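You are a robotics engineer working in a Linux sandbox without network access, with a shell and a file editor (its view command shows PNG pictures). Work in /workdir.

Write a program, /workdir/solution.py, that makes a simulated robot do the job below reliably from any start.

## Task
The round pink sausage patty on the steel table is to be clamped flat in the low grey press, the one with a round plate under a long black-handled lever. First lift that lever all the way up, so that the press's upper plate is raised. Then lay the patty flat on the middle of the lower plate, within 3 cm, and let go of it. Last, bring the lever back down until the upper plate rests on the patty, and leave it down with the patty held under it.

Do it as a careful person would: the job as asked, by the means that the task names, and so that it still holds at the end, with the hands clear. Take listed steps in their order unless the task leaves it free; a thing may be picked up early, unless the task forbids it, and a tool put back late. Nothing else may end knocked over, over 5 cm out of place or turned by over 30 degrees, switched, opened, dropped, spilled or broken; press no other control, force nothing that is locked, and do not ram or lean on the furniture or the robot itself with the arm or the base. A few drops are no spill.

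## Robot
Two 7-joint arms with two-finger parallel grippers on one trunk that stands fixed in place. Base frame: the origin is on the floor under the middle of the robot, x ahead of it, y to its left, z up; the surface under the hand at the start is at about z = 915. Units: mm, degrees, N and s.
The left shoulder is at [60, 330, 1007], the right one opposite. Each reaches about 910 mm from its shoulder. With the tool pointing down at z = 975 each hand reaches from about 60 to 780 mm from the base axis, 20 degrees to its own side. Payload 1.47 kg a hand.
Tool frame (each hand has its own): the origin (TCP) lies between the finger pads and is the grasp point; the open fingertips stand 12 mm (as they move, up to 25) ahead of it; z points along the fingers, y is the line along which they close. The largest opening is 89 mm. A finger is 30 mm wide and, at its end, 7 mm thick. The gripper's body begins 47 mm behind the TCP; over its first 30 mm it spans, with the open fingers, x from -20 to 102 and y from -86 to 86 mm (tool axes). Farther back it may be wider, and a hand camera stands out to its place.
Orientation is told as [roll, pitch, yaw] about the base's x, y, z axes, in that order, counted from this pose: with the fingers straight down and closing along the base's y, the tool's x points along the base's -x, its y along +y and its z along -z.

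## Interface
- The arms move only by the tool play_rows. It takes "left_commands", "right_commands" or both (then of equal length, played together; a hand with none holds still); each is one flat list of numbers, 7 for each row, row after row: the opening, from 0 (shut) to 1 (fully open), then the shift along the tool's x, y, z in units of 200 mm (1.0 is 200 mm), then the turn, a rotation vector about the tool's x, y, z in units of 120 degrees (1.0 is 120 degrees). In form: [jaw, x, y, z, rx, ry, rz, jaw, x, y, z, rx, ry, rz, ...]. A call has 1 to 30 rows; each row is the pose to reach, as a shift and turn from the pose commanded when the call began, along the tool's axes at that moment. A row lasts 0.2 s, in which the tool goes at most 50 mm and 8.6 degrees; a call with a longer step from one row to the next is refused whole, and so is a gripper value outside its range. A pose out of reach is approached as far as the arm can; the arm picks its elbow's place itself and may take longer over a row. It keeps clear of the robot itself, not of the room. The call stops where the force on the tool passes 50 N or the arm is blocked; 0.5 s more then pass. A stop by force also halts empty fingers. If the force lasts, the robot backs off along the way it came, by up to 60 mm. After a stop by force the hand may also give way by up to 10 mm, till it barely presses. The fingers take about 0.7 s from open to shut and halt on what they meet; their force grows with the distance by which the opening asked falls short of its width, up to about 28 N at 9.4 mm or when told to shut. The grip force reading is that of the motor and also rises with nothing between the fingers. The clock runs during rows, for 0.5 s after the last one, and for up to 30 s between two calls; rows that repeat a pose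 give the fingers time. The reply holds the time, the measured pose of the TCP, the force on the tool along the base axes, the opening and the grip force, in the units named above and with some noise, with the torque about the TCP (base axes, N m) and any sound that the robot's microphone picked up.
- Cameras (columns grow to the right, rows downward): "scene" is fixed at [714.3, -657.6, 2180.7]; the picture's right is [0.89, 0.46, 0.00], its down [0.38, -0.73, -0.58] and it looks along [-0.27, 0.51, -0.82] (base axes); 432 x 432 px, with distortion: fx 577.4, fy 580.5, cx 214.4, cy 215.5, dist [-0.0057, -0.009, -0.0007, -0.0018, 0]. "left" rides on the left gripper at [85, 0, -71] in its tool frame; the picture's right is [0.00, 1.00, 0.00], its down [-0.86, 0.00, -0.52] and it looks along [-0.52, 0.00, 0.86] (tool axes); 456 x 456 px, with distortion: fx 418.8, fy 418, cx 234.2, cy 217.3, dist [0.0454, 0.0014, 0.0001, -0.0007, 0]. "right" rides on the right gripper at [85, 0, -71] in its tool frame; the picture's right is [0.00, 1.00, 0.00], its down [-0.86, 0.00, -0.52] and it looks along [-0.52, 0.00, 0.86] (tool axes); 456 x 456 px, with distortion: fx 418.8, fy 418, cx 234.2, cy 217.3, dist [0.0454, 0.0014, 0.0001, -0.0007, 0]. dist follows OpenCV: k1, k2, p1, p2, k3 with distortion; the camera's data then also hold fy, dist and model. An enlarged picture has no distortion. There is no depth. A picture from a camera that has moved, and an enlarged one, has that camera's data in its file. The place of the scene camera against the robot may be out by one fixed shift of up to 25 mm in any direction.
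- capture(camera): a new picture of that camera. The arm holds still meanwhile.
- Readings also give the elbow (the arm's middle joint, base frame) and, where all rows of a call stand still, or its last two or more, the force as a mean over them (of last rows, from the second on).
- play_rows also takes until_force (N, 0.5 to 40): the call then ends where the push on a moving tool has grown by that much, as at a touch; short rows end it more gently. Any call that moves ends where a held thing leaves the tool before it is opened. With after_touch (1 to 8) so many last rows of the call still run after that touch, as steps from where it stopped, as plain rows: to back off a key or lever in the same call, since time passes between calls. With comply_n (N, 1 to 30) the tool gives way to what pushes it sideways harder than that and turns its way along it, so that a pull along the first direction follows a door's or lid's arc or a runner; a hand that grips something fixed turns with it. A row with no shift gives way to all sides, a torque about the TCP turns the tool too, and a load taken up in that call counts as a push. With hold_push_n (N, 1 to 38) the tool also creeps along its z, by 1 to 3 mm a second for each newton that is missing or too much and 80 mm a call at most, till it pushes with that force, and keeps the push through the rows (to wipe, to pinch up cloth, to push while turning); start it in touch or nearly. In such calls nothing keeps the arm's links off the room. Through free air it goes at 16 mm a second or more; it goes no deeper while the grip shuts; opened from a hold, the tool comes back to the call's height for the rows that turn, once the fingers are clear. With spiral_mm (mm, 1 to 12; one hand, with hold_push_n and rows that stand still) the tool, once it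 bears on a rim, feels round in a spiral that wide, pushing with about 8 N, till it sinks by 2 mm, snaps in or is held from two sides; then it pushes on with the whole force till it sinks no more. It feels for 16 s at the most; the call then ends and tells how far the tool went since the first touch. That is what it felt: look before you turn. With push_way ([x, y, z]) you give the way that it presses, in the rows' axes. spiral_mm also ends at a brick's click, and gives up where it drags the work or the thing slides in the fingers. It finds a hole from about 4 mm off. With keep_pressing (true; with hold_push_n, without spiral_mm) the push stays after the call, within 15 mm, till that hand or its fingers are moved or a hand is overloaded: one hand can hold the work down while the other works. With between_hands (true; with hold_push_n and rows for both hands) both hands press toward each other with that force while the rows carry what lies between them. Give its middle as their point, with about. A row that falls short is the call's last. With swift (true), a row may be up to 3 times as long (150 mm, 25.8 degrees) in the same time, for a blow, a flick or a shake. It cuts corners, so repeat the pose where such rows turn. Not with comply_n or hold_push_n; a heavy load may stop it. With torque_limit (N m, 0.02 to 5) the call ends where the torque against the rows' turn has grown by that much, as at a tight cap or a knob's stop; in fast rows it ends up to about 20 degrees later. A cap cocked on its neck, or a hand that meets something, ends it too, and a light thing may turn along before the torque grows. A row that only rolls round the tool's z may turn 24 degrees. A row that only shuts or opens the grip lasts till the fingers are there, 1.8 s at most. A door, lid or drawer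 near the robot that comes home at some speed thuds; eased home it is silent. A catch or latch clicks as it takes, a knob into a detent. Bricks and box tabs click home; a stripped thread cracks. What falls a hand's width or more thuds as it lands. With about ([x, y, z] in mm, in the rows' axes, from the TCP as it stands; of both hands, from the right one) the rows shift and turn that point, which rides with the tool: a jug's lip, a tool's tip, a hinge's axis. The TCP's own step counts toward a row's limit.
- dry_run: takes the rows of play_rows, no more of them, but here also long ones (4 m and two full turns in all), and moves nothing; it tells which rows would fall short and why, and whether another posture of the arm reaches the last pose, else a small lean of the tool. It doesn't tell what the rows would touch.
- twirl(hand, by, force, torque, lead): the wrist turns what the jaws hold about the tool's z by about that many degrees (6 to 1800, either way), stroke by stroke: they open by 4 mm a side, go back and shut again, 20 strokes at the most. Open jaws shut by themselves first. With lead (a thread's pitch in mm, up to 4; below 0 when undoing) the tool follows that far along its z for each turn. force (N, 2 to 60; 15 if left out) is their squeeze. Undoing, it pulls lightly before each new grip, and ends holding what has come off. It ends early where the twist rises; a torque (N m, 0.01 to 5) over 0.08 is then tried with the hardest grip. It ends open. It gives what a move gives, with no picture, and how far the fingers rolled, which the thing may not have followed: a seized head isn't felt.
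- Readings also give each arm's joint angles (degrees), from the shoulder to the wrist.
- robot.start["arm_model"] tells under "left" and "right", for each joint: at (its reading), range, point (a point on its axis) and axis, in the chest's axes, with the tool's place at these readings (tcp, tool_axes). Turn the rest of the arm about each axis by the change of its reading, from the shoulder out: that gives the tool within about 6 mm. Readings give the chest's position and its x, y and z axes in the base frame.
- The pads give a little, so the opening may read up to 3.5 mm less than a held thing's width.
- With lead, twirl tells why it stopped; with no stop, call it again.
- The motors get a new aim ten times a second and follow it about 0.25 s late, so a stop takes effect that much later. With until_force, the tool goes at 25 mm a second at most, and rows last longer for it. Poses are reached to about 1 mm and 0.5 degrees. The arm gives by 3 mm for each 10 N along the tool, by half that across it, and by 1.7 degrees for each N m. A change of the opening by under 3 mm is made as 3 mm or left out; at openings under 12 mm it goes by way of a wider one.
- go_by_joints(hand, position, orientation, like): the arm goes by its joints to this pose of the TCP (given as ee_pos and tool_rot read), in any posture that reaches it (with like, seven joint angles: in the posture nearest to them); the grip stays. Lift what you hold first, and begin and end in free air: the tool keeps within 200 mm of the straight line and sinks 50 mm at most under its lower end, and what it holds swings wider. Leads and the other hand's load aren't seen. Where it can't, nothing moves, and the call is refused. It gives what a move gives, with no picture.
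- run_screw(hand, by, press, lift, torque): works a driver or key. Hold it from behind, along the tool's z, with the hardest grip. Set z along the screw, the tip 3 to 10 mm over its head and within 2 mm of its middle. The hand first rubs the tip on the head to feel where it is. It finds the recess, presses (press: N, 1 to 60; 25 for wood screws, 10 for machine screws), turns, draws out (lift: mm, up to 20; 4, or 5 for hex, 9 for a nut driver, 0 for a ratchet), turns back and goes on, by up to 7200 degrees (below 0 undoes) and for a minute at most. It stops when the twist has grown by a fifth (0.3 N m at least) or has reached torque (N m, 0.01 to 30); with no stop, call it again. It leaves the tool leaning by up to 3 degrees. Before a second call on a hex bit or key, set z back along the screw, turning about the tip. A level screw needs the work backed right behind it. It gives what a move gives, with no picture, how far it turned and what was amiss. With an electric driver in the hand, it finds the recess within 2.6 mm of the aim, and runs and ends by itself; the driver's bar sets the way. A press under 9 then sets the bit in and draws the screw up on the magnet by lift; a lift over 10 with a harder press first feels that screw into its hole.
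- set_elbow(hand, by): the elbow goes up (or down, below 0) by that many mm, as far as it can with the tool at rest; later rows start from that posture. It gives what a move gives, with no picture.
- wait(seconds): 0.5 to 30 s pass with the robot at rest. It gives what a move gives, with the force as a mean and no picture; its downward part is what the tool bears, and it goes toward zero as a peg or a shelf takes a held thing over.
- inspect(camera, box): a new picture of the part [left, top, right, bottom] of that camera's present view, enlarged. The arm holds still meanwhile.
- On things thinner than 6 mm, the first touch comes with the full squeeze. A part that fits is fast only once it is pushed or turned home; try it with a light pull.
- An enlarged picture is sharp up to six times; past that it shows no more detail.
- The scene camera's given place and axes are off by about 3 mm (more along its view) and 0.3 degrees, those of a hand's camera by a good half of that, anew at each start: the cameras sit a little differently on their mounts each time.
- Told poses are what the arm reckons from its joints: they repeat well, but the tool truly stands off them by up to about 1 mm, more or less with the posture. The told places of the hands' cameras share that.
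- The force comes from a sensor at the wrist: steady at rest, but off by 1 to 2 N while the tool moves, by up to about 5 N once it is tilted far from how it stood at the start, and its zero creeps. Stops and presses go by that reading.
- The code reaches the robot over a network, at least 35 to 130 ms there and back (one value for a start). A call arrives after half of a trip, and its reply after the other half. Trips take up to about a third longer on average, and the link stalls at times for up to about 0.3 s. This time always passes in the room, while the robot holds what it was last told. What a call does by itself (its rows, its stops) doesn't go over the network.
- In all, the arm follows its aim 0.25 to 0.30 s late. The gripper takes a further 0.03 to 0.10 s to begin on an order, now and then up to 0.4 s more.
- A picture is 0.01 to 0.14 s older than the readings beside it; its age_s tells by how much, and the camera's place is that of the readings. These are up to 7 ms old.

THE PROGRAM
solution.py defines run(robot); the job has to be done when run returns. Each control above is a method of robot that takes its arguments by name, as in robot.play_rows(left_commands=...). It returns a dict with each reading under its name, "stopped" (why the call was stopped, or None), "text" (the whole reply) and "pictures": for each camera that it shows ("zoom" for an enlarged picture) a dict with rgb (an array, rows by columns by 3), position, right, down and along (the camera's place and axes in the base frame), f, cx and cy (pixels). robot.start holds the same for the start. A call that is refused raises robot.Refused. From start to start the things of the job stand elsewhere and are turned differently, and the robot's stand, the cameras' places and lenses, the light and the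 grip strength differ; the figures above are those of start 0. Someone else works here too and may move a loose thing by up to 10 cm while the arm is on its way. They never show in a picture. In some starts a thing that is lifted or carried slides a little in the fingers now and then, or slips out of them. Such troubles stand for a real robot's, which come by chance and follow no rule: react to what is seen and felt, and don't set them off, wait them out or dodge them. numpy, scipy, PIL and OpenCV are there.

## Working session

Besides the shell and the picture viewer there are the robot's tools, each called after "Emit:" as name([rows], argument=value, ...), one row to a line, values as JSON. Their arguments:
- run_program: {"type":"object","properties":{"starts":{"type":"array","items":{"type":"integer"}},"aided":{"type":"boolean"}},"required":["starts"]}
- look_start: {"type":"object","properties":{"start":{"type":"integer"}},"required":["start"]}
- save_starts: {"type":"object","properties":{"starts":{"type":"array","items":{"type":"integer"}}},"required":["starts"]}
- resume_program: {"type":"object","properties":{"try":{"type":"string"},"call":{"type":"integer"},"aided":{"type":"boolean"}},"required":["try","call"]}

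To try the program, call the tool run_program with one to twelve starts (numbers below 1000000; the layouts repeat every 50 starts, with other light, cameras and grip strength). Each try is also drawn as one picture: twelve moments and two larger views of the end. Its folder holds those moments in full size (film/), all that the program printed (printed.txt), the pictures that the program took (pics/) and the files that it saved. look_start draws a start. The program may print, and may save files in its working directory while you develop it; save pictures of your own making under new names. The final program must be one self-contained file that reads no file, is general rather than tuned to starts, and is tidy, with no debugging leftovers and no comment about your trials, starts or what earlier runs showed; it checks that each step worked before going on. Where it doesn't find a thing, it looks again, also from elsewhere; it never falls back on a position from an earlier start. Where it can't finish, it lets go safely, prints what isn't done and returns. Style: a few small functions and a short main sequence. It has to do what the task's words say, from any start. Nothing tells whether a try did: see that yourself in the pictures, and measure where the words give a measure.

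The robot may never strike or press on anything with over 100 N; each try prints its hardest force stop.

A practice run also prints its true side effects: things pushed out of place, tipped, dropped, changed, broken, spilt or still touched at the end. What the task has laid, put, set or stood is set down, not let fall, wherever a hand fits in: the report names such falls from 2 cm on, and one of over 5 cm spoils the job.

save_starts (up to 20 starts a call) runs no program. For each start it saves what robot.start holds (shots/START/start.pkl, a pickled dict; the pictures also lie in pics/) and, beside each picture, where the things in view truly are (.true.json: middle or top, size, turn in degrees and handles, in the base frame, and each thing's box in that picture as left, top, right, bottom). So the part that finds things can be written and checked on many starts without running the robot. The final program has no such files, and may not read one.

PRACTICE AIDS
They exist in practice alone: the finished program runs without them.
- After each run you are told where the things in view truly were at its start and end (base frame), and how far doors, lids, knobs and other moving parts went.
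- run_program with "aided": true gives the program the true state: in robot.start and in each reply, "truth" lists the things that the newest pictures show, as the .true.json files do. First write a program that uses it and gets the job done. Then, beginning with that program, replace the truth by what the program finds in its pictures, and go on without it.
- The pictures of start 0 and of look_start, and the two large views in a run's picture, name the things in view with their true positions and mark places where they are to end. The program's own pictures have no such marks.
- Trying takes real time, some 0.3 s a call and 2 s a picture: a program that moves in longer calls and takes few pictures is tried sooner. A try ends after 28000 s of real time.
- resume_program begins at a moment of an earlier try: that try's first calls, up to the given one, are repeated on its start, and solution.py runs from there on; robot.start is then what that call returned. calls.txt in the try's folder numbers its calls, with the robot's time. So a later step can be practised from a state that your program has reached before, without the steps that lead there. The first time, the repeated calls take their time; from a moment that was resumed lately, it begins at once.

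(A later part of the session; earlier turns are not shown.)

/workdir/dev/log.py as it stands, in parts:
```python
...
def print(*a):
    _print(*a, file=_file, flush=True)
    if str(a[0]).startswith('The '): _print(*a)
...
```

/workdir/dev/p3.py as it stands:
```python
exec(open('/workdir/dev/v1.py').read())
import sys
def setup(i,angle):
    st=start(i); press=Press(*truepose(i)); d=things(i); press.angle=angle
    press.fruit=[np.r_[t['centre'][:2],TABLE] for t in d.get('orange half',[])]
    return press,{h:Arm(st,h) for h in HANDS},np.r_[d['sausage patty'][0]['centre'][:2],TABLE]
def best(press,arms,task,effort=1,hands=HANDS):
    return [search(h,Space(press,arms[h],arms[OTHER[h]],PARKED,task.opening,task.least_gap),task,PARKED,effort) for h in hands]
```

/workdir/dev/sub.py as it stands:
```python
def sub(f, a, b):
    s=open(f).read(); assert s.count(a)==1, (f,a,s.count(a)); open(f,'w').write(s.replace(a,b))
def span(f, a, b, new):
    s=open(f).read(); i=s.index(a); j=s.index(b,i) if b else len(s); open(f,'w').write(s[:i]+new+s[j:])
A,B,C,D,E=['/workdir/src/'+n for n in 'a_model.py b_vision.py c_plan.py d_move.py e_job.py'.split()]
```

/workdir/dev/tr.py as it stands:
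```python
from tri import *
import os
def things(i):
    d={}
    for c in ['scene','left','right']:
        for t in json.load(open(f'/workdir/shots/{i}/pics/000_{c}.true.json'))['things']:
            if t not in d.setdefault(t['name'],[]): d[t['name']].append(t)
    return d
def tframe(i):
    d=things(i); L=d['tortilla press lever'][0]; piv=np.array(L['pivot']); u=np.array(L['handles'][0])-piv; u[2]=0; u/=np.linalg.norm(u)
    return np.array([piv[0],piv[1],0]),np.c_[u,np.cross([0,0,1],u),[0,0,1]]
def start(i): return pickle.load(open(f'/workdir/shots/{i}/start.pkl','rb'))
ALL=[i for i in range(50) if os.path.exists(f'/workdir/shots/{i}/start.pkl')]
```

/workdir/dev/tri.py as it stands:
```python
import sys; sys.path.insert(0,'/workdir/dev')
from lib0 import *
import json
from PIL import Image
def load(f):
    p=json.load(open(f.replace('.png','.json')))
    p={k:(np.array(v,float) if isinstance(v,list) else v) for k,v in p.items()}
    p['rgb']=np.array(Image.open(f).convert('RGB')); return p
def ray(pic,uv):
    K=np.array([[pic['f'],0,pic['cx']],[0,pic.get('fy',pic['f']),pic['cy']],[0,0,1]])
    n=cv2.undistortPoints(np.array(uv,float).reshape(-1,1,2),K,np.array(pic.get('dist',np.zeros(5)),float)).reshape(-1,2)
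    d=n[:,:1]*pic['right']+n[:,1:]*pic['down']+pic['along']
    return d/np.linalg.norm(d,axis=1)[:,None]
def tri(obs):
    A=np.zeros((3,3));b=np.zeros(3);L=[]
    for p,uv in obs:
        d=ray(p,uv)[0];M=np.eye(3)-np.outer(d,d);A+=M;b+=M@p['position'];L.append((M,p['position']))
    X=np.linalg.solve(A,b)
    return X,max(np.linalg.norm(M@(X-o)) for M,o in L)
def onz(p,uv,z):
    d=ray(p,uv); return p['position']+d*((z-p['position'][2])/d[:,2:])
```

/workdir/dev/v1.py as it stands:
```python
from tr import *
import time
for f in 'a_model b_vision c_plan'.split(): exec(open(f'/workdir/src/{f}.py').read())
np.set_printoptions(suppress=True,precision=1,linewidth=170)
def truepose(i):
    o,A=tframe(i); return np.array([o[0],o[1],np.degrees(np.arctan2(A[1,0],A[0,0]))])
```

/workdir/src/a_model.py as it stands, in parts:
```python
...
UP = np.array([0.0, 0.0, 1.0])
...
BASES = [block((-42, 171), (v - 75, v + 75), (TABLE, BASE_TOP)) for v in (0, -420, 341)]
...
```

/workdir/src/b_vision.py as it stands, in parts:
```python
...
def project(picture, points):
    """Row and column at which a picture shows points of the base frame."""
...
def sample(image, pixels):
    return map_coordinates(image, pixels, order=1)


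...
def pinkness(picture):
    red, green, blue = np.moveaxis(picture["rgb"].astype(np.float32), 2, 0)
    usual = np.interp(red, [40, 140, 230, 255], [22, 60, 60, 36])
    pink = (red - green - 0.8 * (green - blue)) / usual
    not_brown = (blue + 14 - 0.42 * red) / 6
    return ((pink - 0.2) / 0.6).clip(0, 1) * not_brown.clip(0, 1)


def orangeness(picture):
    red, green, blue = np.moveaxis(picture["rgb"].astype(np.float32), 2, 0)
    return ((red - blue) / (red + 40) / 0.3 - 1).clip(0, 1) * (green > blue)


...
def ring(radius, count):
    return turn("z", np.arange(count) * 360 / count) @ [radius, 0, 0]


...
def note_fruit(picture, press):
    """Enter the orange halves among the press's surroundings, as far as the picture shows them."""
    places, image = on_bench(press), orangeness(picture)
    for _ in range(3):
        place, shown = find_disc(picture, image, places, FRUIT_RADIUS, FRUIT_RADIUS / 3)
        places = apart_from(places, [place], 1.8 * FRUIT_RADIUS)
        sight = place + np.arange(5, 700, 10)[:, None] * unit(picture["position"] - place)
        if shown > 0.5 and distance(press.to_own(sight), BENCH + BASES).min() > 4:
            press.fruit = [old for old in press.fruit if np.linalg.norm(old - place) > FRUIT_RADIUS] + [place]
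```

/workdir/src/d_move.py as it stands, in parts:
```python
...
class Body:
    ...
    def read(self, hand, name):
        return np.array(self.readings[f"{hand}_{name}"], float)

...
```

```bash
cd /workdir/dev && cat > i5.py <<'E'
exec(open("v1.py").read())
from PIL import Image
ims=[]
for n in ('150_left','167_left','180_left'):
    rgb=np.array(Image.open(f'/workdir/runs/048_start880/pics/{n}.png').convert('RGB')); p={'rgb':rgb}
    ims.append(np.vstack([rgb,(np.dstack([pinkness(p),orangeness(p),0*pinkness(p)])*255).astype(np.uint8)]))
Image.fromarray(np.hstack(ims)).save('/tmp/i5.png')
E
python3 i5.py; cat > i6.py <<'E'
exec(open("p3.py").read())
import re,glob
num=lambda s: np.array([float(x) for x in re.findall(r'-?\d+\.?\d*',s)])
n=0
for f in sorted(glob.glob('/workdir/runs/0[234]*/log.txt')):
    if int(f[14:17])<27: continue
    i=int(f.split('start')[1].split('/')[0]); fr=[];pat=[];n+=1
    for l in open(f):
        if l.startswith('>> note_fruit'): fr=num(l.split('None')[1].rsplit('[',1)[0]).reshape(-1,3)
        if l.startswith('>> find_patty ['):
            p=num(l)[:3]
            if len(fr) and np.linalg.norm(fr-p,axis=1).min()<60: pat.append(p)
    if len(fr)!=2 or pat: print(f[14:-8],np.round(fr).tolist(),len(pat))
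print(n)
E
python3 i6.py
```

```text
029_start207 [] 0
030_start180 [[705.0, 37.0, 915.0]] 0
030_start223 [[654.0, 30.0, 915.0], [685.0, -55.0, 915.0], [508.0, -194.0, 915.0], [504.0, 379.0, 915.0], [550.0, 375.0, 915.0], [590.0, 368.0, 915.0]] 16
030_start52 [[485.0, 264.0, 915.0], [630.0, 274.0, 915.0], [510.0, 172.0, 915.0], [588.0, 149.0, 915.0], [468.0, -54.0, 925.0]] 15
030_start86 [[439.0, 187.0, 915.0], [478.0, 41.0, 915.0], [489.0, -58.0, 930.0]] 8
030_start97 [[496.0, 136.0, 915.0]] 0
043_start530 [[740.0, -48.0, 915.0], [702.0, 32.0, 915.0], [742.0, -88.0, 919.0]] 0
043_start623 [[652.0, 31.0, 915.0], [682.0, -53.0, 915.0], [514.0, 356.0, 915.0], [581.0, 388.0, 915.0]] 7
043_start630 [[706.0, 32.0, 915.0]] 0
043_start673 [[660.0, 27.0, 915.0], [689.0, -55.0, 915.0], [785.0, 376.0, 915.0]] 4
046_start673 [[659.0, 27.0, 915.0], [688.0, -55.0, 915.0], [512.0, 378.0, 915.0]] 4
046_start707 [[732.0, -134.0, 915.0]] 0
046_start733 [[464.0, 142.0, 915.0], [433.0, 226.0, 915.0], [583.0, 186.0, 915.0]] 4
046_start748 [[392.0, 100.0, 915.0]] 0
048_start724 [[409.0, 72.0, 915.0], [393.0, 159.0, 915.0], [629.0, 105.0, 915.0]] 4
048_start807 [[733.0, -130.0, 915.0], [749.0, -212.0, 915.0], [585.0, -314.0, 925.0]] 0
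048_start880 [[701.0, 34.0, 915.0], [734.0, -50.0, 915.0], [586.0, 377.0, 915.0]] 4
048_start907 [[732.0, -128.0, 915.0]] 0
80
```

View /tmp/i5.png

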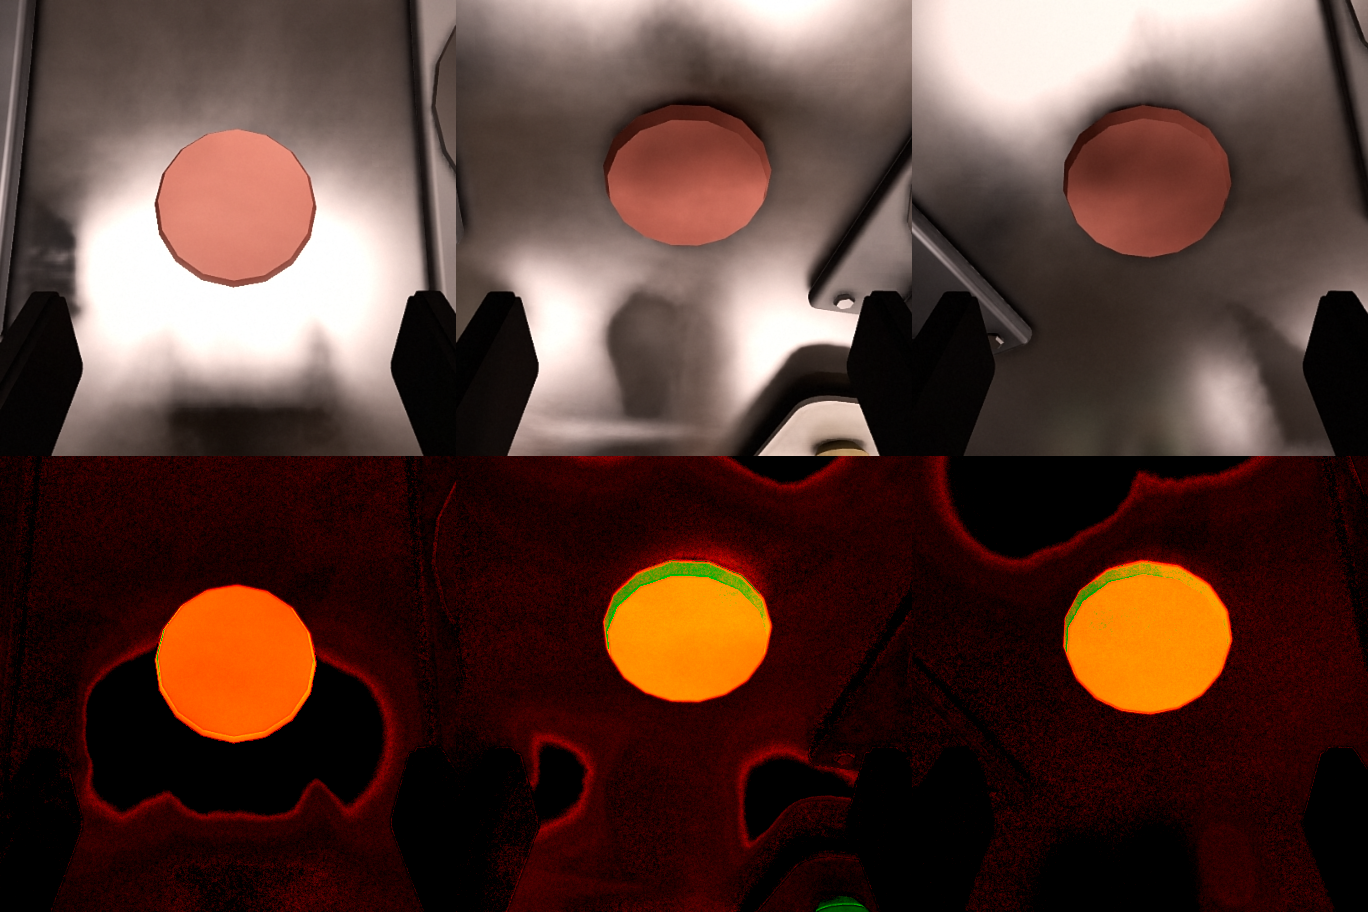

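```bash
cd /workdir/dev && cat tr.py | head -40; cat ../runs/048_start880/pics/167_left.json; nproc; cat > i7.py <<'E'
exec(open("p3.py").read())
import glob,json
from PIL import Image
from multiprocessing import Pool
def load(f):
    p=json.load(open(f[:-4]+'.json')); p={k:(np.array(v,float) if isinstance(v,list) else v) for k,v in p.items()}
    p['rgb']=np.array(Image.open(f).convert('RGB')); return p
def one(f):
    i=int(f.split('start')[1].split('/')[0]); press,arms,_=setup(i%50,5); true=list(press.fruit); press.fruit=[]
    try: p=load(f); note_fruit(p,press)
    except Exception as e: return []
    out=[]
    for place in press.fruit:
        px=project(p,place+12*UP+np.r_[ring(12,8),ring(22,12)]); c=np.median([sample(p['rgb'][...,k].astype(float),px) for k in range(3)],1)
        out.append((f[14:],place,min([np.linalg.norm(place-t) for t in true]+[999]),len(true),c))
    return out
if __name__=='__main__':
    fs=[f for f in sorted(glob.glob('/workdir/runs/0[234]*/pics/*.png')) if int(f[14:17])>=27 and f[14:17]!='045']
    print(len(fs))
    with Pool() as P: rows=sum(P.map(one,fs,8),[])
    pickle.dump(rows,open('i7.pkl','wb'))
E
OMP_NUM_THREADS=1 timeout 570 python3 i7.py
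```

```text
from tri import *
import os
def things(i):
    d={}
    for c in ['scene','left','right']:
        for t in json.load(open(f'/workdir/shots/{i}/pics/000_{c}.true.json'))['things']:
            if t not in d.setdefault(t['name'],[]): d[t['name']].append(t)
    return d
def tframe(i):
    d=things(i); L=d['tortilla press lever'][0]; piv=np.array(L['pivot']); u=np.array(L['handles'][0])-piv; u[2]=0; u/=np.linalg.norm(u)
    return np.array([piv[0],piv[1],0]),np.c_[u,np.cross([0,0,1],u),[0,0,1]]
def start(i): return pickle.load(open(f'/workdir/shots/{i}/start.pkl','rb'))
ALL=[i for i in range(50) if os.path.exists(f'/workdir/shots/{i}/start.pkl')]
{"position": [697.1, 413.5, 1074.6], "right": [0.3254, -0.9456, 0.0004], "down": [-0.7075, -0.2432, 0.6635], "along": [-0.6273, -0.2163, -0.7482], "f": 418.8, "cx": 234.2, "cy": 217.3, "fy": 418.0, "dist": [0.0454, 0.0014, 0.0001, -0.0007, 0], "model": "radial", "age_s": 0.11}2
1670
```

```bash
cd /workdir/dev && python3 - <<'E'
import pickle,numpy as np
np.set_printoptions(suppress=True,precision=2,linewidth=170)
rows=pickle.load(open('i7.pkl','rb'))
hue=lambda c:(c[1]-c[2])/max(c[0]-c[2],1)
t=[r for r in rows if r[2]<40]; print(len(t),np.percentile([hue(r[4]) for r in t],[0,.5,1,5,25,50,75,100]))
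for r in sorted(t,key=lambda r:hue(r[4]))[:5]: print(r[0],r[4].round(),round(hue(r[4]),2))
print('other')
for r in sorted([r for r in rows if r[2]>=40 and (r[3]>=2 or hue(r[4])<0.33)],key=lambda r:hue(r[4])): print(r[0],r[1].round(),r[3],r[4].round(),round(hue(r[4]),2))
u=[r for r in rows if r[2]>=40 and r[3]<2 and hue(r[4])>=0.33]; print(len(u),np.percentile([hue(r[4]) for r in u],[0,.5,1,5,25,50,75,100]))
E
```

```text
801 [-0.02  0.    0.36  0.46  0.56  0.6   0.66  0.84]
046_start733/pics/024_right.png [10.  4.  4.] -0.02
030_start52/pics/137_left.png [0. 0. 0.] 0.0
032_start448/pics/015_right.png [0. 0. 0.] 0.0
032_start460/pics/020_right.png [0. 0. 0.] 0.0
047_start705/pics/027_right.png [0. 0. 0.] 0.0
other
030_start223/pics/019_left.png [657.  29. 915.] 0 [0. 0. 0.] 0.0
030_start52/pics/201_left.png [466. -55. 925.] 6 [169.  93.  83.] 0.11
032_start423/pics/129_left.png [668. 222. 930.] 0 [187. 106.  95.] 0.12
030_start52/pics/084_left.png [630. 276. 915.] 6 [201. 114. 102.] 0.12
030_start52/pics/202_left.png [466. -55. 925.] 6 [154.  84.  75.] 0.12
030_start223/pics/129_left.png [503. 379. 915.] 0 [135.  65.  55.] 0.12
043_start623/pics/182_left.png [581. 387. 915.] 0 [112.  59.  51.] 0.13
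030_start52/pics/154_left.png [585. 153. 915.] 6 [192. 110.  98.] 0.13
030_start52/pics/182_left.png [588. 149. 915.] 6 [128.  65.  56.] 0.13
046_start733/pics/112_left.png [583. 187. 915.] 6 [129.  67.  58.] 0.13
030_start52/pics/190_left.png [472. -55. 925.] 6 [149.  79.  68.] 0.13
030_start52/pics/085_left.png [630. 276. 915.] 6 [182. 104.  92.] 0.13
043_start623/pics/187_left.png [581. 388. 915.] 0 [82. 39. 33.] 0.13
030_start223/pics/187_left.png [589. 367. 915.] 0 [83. 37. 29.] 0.13
048_start731/pics/128_left.png [575.  24. 915.] 6 [117.  63.  54.] 0.13
046_start733/pics/123_left.png [585. 182. 915.] 6 [163.  90.  78.] 0.13
043_start623/pics/157_left.png [515. 356. 915.] 0 [146.  80.  70.] 0.14
030_start52/pics/095_left.png [630. 274. 915.] 6 [161.  86.  74.] 0.14
043_start623/pics/156_left.png [515. 355. 915.] 0 [149.  82.  71.] 0.14
030_start223/pics/148_left.png [551. 375. 915.] 0 [87. 39. 32.] 0.14
046_start733/pics/113_left.png [583. 187. 915.] 6 [143.  76.  65.] 0.14
030_start52/pics/230_right.png [398.  21. 915.] 6 [122.  66.  57.] 0.14
048_start880/pics/182_left.png [586. 376. 915.] 0 [101.  43.  34.] 0.14
030_start52/pics/097_left.png [630. 274. 915.] 6 [120.  61.  51.] 0.14
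030_start52/pics/180_left.png [588. 149. 915.] 6 [126.  66.  56.] 0.14
030_start223/pics/184_left.png [590. 368. 915.] 0 [126.  61.  50.] 0.14
043_start623/pics/198_left.png [662. 221. 930.] 0 [173.  99.  87.] 0.14
048_start880/pics/180_left.png [586. 377. 915.] 0 [118.  56.  45.] 0.15
030_start223/pics/127_left.png [504. 379. 915.] 0 [154.  81.  68.] 0.15
048_start880/pics/168_left.png [586. 377. 915.] 0 [167.  84.  70.] 0.15
048_start880/pics/192_left.png [654. 218. 930.] 0 [163.  80.  66.] 0.15
043_start623/pics/181_left.png [581. 387. 915.] 0 [115.  61.  52.] 0.15
030_start223/pics/095_left.png [ 508. -194.  915.] 0 [187. 107.  93.] 0.15
030_start223/pics/118_left.png [504. 381. 915.] 0 [145.  75.  63.] 0.15
030_start223/pics/117_left.png [504. 381. 915.] 0 [153.  79.  66.] 0.15
030_start223/pics/089_left.png [ 504. -194.  915.] 0 [202. 116. 100.] 0.15
043_start623/pics/189_left.png [581. 388. 915.] 0 [70. 33. 26.] 0.15
030_start223/pics/137_left.png [549. 380. 915.] 0 [163.  88.  75.] 0.15
030_start52/pics/212_right.png [468. -57. 925.] 6 [170.  97.  83.] 0.16
030_start223/pics/196_left.png [665. 221. 930.] 0 [186. 100.  84.] 0.16
048_start880/pics/167_left.png [587. 377. 915.] 0 [182.  93.  77.] 0.16
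030_start86/pics/104_left.png [489. -58. 930.] 6 [169. 101.  88.] 0.16
030_start86/pics/082_left.png [478.  41. 915.] 6 [161.  92.  79.] 0.16
048_start724/pics/141_left.png [630. 106. 915.] 6 [126.  70.  59.] 0.16
030_start223/pics/090_left.png [ 504. -193.  915.] 0 [206. 119. 102.] 0.16
030_start52/pics/210_right.png [468. -54. 925.] 6 [169. 102.  90.] 0.16
030_start52/pics/238_right.png [464.  42. 925.] 6 [161.  93.  80.] 0.16
030_start86/pics/103_left.png [489. -58. 930.] 6 [178. 105.  92.] 0.16
030_start86/pics/083_left.png [478.  41. 915.] 6 [149.  85.  72.] 0.16
048_start713/pics/151_left.png [492. -51. 930.] 6 [155.  90.  77.] 0.16
032_start414/pics/088_left.png [564. 189. 915.] 6 [206. 119. 102.] 0.17
030_start223/pics/149_left.png [551. 380. 915.] 0 [92. 41. 31.] 0.17
048_start724/pics/123_left.png [629. 105. 915.] 6 [141.  80.  67.] 0.17
032_start414/pics/087_left.png [565. 189. 915.] 6 [195. 113.  96.] 0.17
043_start673/pics/120_left.png [785. 375. 915.] 0 [119.  66.  55.] 0.17
048_start873/pics/199_left.png [668. 218. 930.] 0 [165.  93.  78.] 0.17
043_start673/pics/119_left.png [785. 377. 915.] 0 [133.  73.  61.] 0.17
048_start724/pics/122_left.png [629. 105. 915.] 6 [144.  83.  69.] 0.18
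046_start673/pics/183_left.png [512. 378. 915.] 0 [69. 33. 24.] 0.18
046_start673/pics/180_left.png [512. 378. 915.] 0 [84. 41. 32.] 0.18
043_start673/pics/138_left.png [669. 219. 930.] 0 [168.  99.  83.] 0.18
048_start880/pics/150_left.png [587. 376. 915.] 0 [227. 137. 117.] 0.18
046_start673/pics/192_left.png [670. 217. 930.] 0 [170.  97.  80.] 0.19
046_start673/pics/166_left.png [510. 381. 915.] 0 [153.  88.  72.] 0.19
046_start673/pics/165_left.png [510. 381. 915.] 0 [138.  79.  65.] 0.19
048_start880/pics/139_left.png [ 433. -146.  915.] 0 [249. 154. 132.] 0.19
038_start541/pics/091_left.png [611. 251. 925.] 6 [153.  73.  34.] 0.33
038_start543/pics/014_right.png [590.  47. 915.] 3 [230. 128.  36.] 0.48
047_start709/pics/028_right.png [520.  40. 915.] 3 [224. 131.  34.] 0.51
043_start625/pics/015_right.png [470.  27. 915.] 3 [220. 130.  34.] 0.52
048_start739/pics/027_right.png [436. -53. 915.] 3 [198. 121.  36.] 0.52
038_start543/pics/000_right.png [591.  47. 915.] 3 [241. 150.  44.] 0.54
038_start543/pics/135_scene.png [602.  41. 915.] 3 [240. 157.  60.] 0.54
038_start543/pics/136_scene.png [602.  41. 915.] 3 [240. 157.  60.] 0.54
038_start543/pics/069_scene.png [601.  41. 915.] 3 [241. 158.  58.] 0.55
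038_start543/pics/021_scene.png [601.  41. 915.] 3 [241. 159.  59.] 0.55
038_start543/pics/068_scene.png [601.  41. 915.] 3 [241. 158.  58.] 0.55
038_start543/pics/001_scene.png [602.  41. 915.] 3 [245. 164.  61.] 0.56
038_start543/pics/000_scene.png [602.  41. 915.] 3 [244. 164.  62.] 0.56
047_start709/pics/000_right.png [522.  43. 915.] 3 [250. 164.  50.] 0.57
043_start625/pics/000_right.png [477.  29. 915.] 3 [248. 172.  54.] 0.61
043_start625/pics/149_scene.png [463.   6. 915.] 3 [255. 181.  57.] 0.63
043_start625/pics/150_scene.png [463.   6. 915.] 3 [255. 182.  57.] 0.63
043_start625/pics/072_scene.png [463.   6. 915.] 3 [255. 182.  57.] 0.63
043_start625/pics/023_scene.png [463.   6. 915.] 3 [255. 182.  56.] 0.63
043_start625/pics/073_scene.png [463.   6. 915.] 3 [255. 183.  56.] 0.64
043_start625/pics/000_scene.png [463.   6. 915.] 3 [255. 187.  61.] 0.65
048_start739/pics/000_right.png [440. -53. 915.] 3 [219. 161.  55.] 0.65
047_start709/pics/040_scene.png [527.  17. 915.] 3 [255. 183.  50.] 0.65
047_start709/pics/224_scene.png [527.  17. 915.] 3 [255. 183.  50.] 0.65
047_start709/pics/223_scene.png [527.  17. 915.] 3 [255. 184.  50.] 0.65
047_start709/pics/099_scene.png [527.  17. 915.] 3 [255. 184.  50.] 0.65
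043_start625/pics/001_scene.png [463.   6. 915.] 3 [255. 188.  60.] 0.66
047_start709/pics/100_scene.png [527.  17. 915.] 3 [255. 186.  51.] 0.66
047_start709/pics/001_scene.png [527.  17. 915.] 3 [255. 187.  51.] 0.67
048_start739/pics/040_scene.png [434. -32. 915.] 3 [255. 189.  58.] 0.67
047_start709/pics/000_scene.png [527.  17. 915.] 3 [255. 188.  52.] 0.67
048_start739/pics/106_scene.png [434. -32. 915.] 3 [255. 193.  60.] 0.68
048_start739/pics/213_scene.png [434. -32. 915.] 3 [254. 193.  59.] 0.68
048_start739/pics/212_scene.png [434. -32. 915.] 3 [254. 193.  60.] 0.69
048_start739/pics/107_scene.png [434. -32. 915.] 3 [255. 194.  61.] 0.69
048_start739/pics/000_scene.png [434. -32. 915.] 3 [255. 194.  61.] 0.69
048_start739/pics/001_scene.png [434. -32. 915.] 3 [255. 194.  60.] 0.69
787 [0.34 0.39 0.41 0.45 0.51 0.55 0.58 0.75]
```

```bash
cd /workdir/dev && cp i7.pkl i7old.pkl && python3 - <<'E'
from sub import *
sub(B,".clip(0, 1) * (green > blue)",".clip(0, 1) * (green - blue > 0.25 * (red - blue))")
E
OMP_NUM_THREADS=1 timeout 570 python3 i7.py; python3 - <<'E'
import pickle,numpy as np
np.set_printoptions(suppress=True,precision=2,linewidth=170)
new=pickle.load(open('i7.pkl','rb')); old=pickle.load(open('i7old.pkl','rb'))
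hue=lambda c:(c[1]-c[2])/max(c[0]-c[2],1)
for rows in (old,new): print(len(rows),'patty-coloured',sum(hue(r[4])<0.25 and r[4][0]>40 for r in rows),'orange',sum(hue(r[4])>=0.25 for r in rows))
has=lambda r,rows:any(o[0]==r[0] and np.linalg.norm(o[1]-r[1])<8 for o in rows)
for r in old:
    if hue(r[4])>=0.25 and not has(r,new): print('lost',r[0],r[1].round(),round(r[2]),r[4].round())
for r in new:
    if not has(r,old): print('gained',r[0],r[1].round(),round(r[2]),r[4].round())
E
```

```text
1670
1691 patty-coloured 65 orange 1618
1634 patty-coloured 0 orange 1628
lost 030_start52/pics/172_left.png [484. 258. 915.] 1 [96. 35.  5.]
lost 047_start830/pics/124_left.png [700.  35. 915.] 999 [172.  83.  19.]
lost 048_start713/pics/030_right.png [341. 141. 915.] 1 [89. 41.  4.]
gained 030_start52/pics/154_left.png [512. 176. 915.] 4 [219. 110.  29.]
gained 030_start52/pics/155_left.png [512. 176. 915.] 4 [201. 101.  26.]
gained 032_start407/pics/000_right.png [ 750. -118.  915.] 999 [221. 127.  34.]
gained 032_start414/pics/175_scene.png [534. 380. 925.] 190 [193. 102.  39.]
gained 038_start523/pics/000_scene.png [ 606. -255.  925.] 999 [109.  49.  18.]
gained 038_start523/pics/001_scene.png [ 605. -256.  925.] 999 [111.  49.  16.]
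gained 038_start523/pics/260_scene.png [ 606. -257.  925.] 999 [108.  48.  17.]
gained 038_start557/pics/000_right.png [ 739. -126.  915.] 999 [212. 119.  33.]
gained 043_start530/pics/159_left.png [742. -88. 919.] 999 [229. 161.  61.]
gained 043_start657/pics/000_right.png [ 750. -120.  915.] 999 [224. 132.  36.]
gained 043_start680/pics/094_left.png [701. -66. 915.] 999 [160.  70.  15.]
gained 046_start707/pics/162_scene.png [ 600. -406.  925.] 999 [141.  71.  38.]
gained 047_start830/pics/124_left.png [721.  51. 915.] 999 [197. 109.  31.]
```

```bash
cd /workdir/dev && cp i7.pkl i7mid.pkl && python3 - <<'E'
from sub import *
sub(B,"BENCH + BASES).min() > 4:","BENCH + BASES).min() > 5:")
E
OMP_NUM_THREADS=1 timeout 570 python3 i7.py; python3 - <<'E'
import pickle,numpy as np
np.set_printoptions(suppress=True,precision=2,linewidth=170)
new=pickle.load(open('i7.pkl','rb')); old=pickle.load(open('i7mid.pkl','rb'))
has=lambda r,rows:any(o[0]==r[0] and np.linalg.norm(o[1]-r[1])<8 for o in rows)
print(len(old),len(new))
for r in old:
    if not has(r,new): print('lost',r[0],r[1].round(),round(r[2]),r[4].round())
print([(r[0],r[1].round()) for r in new if r[1][2]>920])
E
```

```text
1670
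1634 1626
lost 032_start414/pics/175_scene.png [534. 380. 925.] 190 [193. 102.  39.]
lost 038_start507/pics/093_right.png [ 584. -313.  925.] 999 [172.  76.  25.]
lost 038_start523/pics/000_scene.png [ 606. -255.  925.] 999 [109.  49.  18.]
lost 038_start523/pics/001_scene.png [ 605. -256.  925.] 999 [111.  49.  16.]
lost 038_start523/pics/260_scene.png [ 606. -257.  925.] 999 [108.  48.  17.]
lost 038_start541/pics/091_left.png [611. 251. 925.] 156 [153.  73.  34.]
lost 046_start707/pics/162_scene.png [ 600. -406.  925.] 999 [141.  71.  38.]
lost 048_start807/pics/181_right.png [ 586. -315.  925.] 999 [162.  81.  32.]
[]
```

```bash
cd /workdir && for d in runs/04[678]_*; do f=$d/log.txt; echo "$(basename $d) homeNone $(grep -c 'home_in None' $f) liftF $(grep -c 'lift_patty False' $f) easeF $(grep -c 'ease_down False' $f) findNone $(grep -c 'find_patty None' $f) pressNone $(grep -c 'fit_press None' $f) lever $(grep '>> lever_angle' $f | awk '{print $3}' | tr '\n' ' ') slide $(grep -c 'plan_move (slide' $f) rooms $(grep '>> plan_move' $f | grep -oE 'room [0-9.]+' | awk '{print $2}' | tr '\n' ' ')"; done
```

```text
046_start673 homeNone 1 liftF 0 easeF 0 findNone 1 pressNone 0 lever 100.0 1.5  slide 0 rooms 1.00 0.80 0.29 
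046_start707 homeNone 0 liftF 0 easeF 0 findNone 1 pressNone 0 lever 100.0 23.5 1.0  slide 0 rooms 0.78 0.67 
046_start712 homeNone 0 liftF 0 easeF 1 findNone 1 pressNone 0 lever 101.0 2.0  slide 0 rooms 1.00 
046_start716 homeNone 0 liftF 0 easeF 0 findNone 1 pressNone 0 lever 99.5 1.0  slide 0 rooms 1.00 
046_start723 homeNone 0 liftF 1 easeF 0 findNone 1 pressNone 0 lever 101.0 0.5  slide 0 rooms 1.00 1.00 0.81 0.82 0.65 0.82 
046_start730 homeNone 0 liftF 0 easeF 0 findNone 1 pressNone 0 lever 98.5 1.0  slide 0 rooms 0.99 1.00 
046_start733 homeNone 1 liftF 0 easeF 0 findNone 1 pressNone 0 lever 100.5 3.5  slide 0 rooms 1.00 0.29 1.00 
046_start741 homeNone 0 liftF 0 easeF 0 findNone 1 pressNone 0 lever 100.0 1.5  slide 1 rooms 1.00 0.93 
046_start748 homeNone 1 liftF 0 easeF 0 findNone 1 pressNone 0 lever 100.5 0.5  slide 0 rooms 1.00 1.00 
046_start757 homeNone 1 liftF 0 easeF 0 findNone 1 pressNone 0 lever 101.0 0.5  slide 0 rooms 0.99 0.78 0.84 
046_start773 homeNone 0 liftF 0 easeF 0 findNone 1 pressNone 0 lever 100.0 0.0  slide 0 rooms 1.00 0.81 
046_start780 homeNone 1 liftF 0 easeF 0 findNone 1 pressNone 0 lever 98.5 0.5  slide 0 rooms 0.99 1.00 0.95 
047_start702 homeNone 0 liftF 0 easeF 0 findNone 1 pressNone 0 lever 100.5 0.5  slide 0 rooms 1.00 
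047_start705 homeNone 0 liftF 0 easeF 0 findNone 1 pressNone 0 lever 99.5 3.0  slide 0 rooms 1.00 
047_start707 homeNone 0 liftF 0 easeF 0 findNone 1 pressNone 0 lever 100.5 1.0  slide 0 rooms 0.97 0.93 0.70 
047_start709 homeNone 0 liftF 1 easeF 0 findNone 1 pressNone 0 lever 100.0 2.5  slide 0 rooms 1.00 1.00 0.65 
047_start720 homeNone 1 liftF 1 easeF 0 findNone 1 pressNone 0 lever 99.0 3.5  slide 0 rooms 1.00 1.00 0.65 
047_start728 homeNone 0 liftF 0 easeF 0 findNone 1 pressNone 0 lever 100.0 2.5  slide 0 rooms 1.00 
047_start736 homeNone 0 liftF 0 easeF 0 findNone 1 pressNone 0 lever 101.0 2.5  slide 0 rooms 1.00 
047_start745 homeNone 1 liftF 0 easeF 1 findNone 1 pressNone 0 lever 100.0 3.0  slide 0 rooms 1.00 1.00 
047_start807 homeNone 1 liftF 0 easeF 0 findNone 2 pressNone 0 lever 100.0 0.5  slide 0 rooms 0.97 1.00 0.64 
047_start823 homeNone 0 liftF 0 easeF 0 findNone 1 pressNone 0 lever 100.5 1.5  slide 0 rooms 0.93 0.91 
047_start830 homeNone 0 liftF 0 easeF 0 findNone 1 pressNone 0 lever 100.0 1.0  slide 0 rooms 0.91 1.00 
047_start857 homeNone 0 liftF 0 easeF 0 findNone 1 pressNone 0 lever 99.5 0.0  slide 0 rooms 1.00 0.64 
048_start701 homeNone 1 liftF 0 easeF 0 findNone 1 pressNone 0 lever 100.0 -0.5  slide 0 rooms 1.00 1.00 
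048_start704 homeNone 0 liftF 0 easeF 0 findNone 1 pressNone 0 lever 100.5 1.5  slide 0 rooms 1.00 
048_start713 homeNone 1 liftF 0 easeF 0 findNone 1 pressNone 0 lever 100.5 1.0  slide 0 rooms 1.00 1.00 
048_start718 homeNone 0 liftF 1 easeF 0 findNone 1 pressNone 0 lever 100.5 1.0  slide 0 rooms 1.00 0.65 1.00 1.00 1.00 
048_start724 homeNone 1 liftF 1 easeF 0 findNone 1 pressNone 0 lever 99.0 3.5  slide 0 rooms 1.00 0.29 1.00 1.00 
048_start731 homeNone 0 liftF 0 easeF 0 findNone 1 pressNone 0 lever 101.0 0.0  slide 0 rooms 1.00 
048_start739 homeNone 0 liftF 0 easeF 0 findNone 1 pressNone 0 lever 99.5 3.5  slide 0 rooms 1.00 
048_start746 homeNone 0 liftF 0 easeF 0 findNone 1 pressNone 0 lever 100.0 0.0  slide 0 rooms 1.00 
048_start807 homeNone 0 liftF 0 easeF 0 findNone 1 pressNone 0 lever 100.0 1.0  slide 0 rooms 0.57 
048_start873 homeNone 0 liftF 0 easeF 0 findNone 1 pressNone 0 lever 99.5 -0.5  slide 0 rooms 1.00 0.96 0.80 
048_start880 homeNone 1 liftF 0 easeF 0 findNone 1 pressNone 0 lever 101.0 5.0  slide 0 rooms 0.77 0.93 0.29 
048_start907 homeNone 1 liftF 0 easeF 0 findNone 1 pressNone 0 lever 100.0 0.5  slide 0 rooms 0.75 1.00 0.85 
```

```bash
cd /workdir && cat build.sh && ./build.sh final && awk 'length>120' solution.py | head; wc -l solution.py; cp -r src src_bak11; python -c "import solution"
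```

```text
#!/bin/sh
cd /workdir; cat src/a_model.py src/b_vision.py src/c_plan.py src/d_move.py src/e_job.py > solution.py
[ "$1" = final ] || cat dev/log.py >> solution.py
python3 -c "import ast;ast.parse(open('solution.py').read())"
1249 solution.py
```

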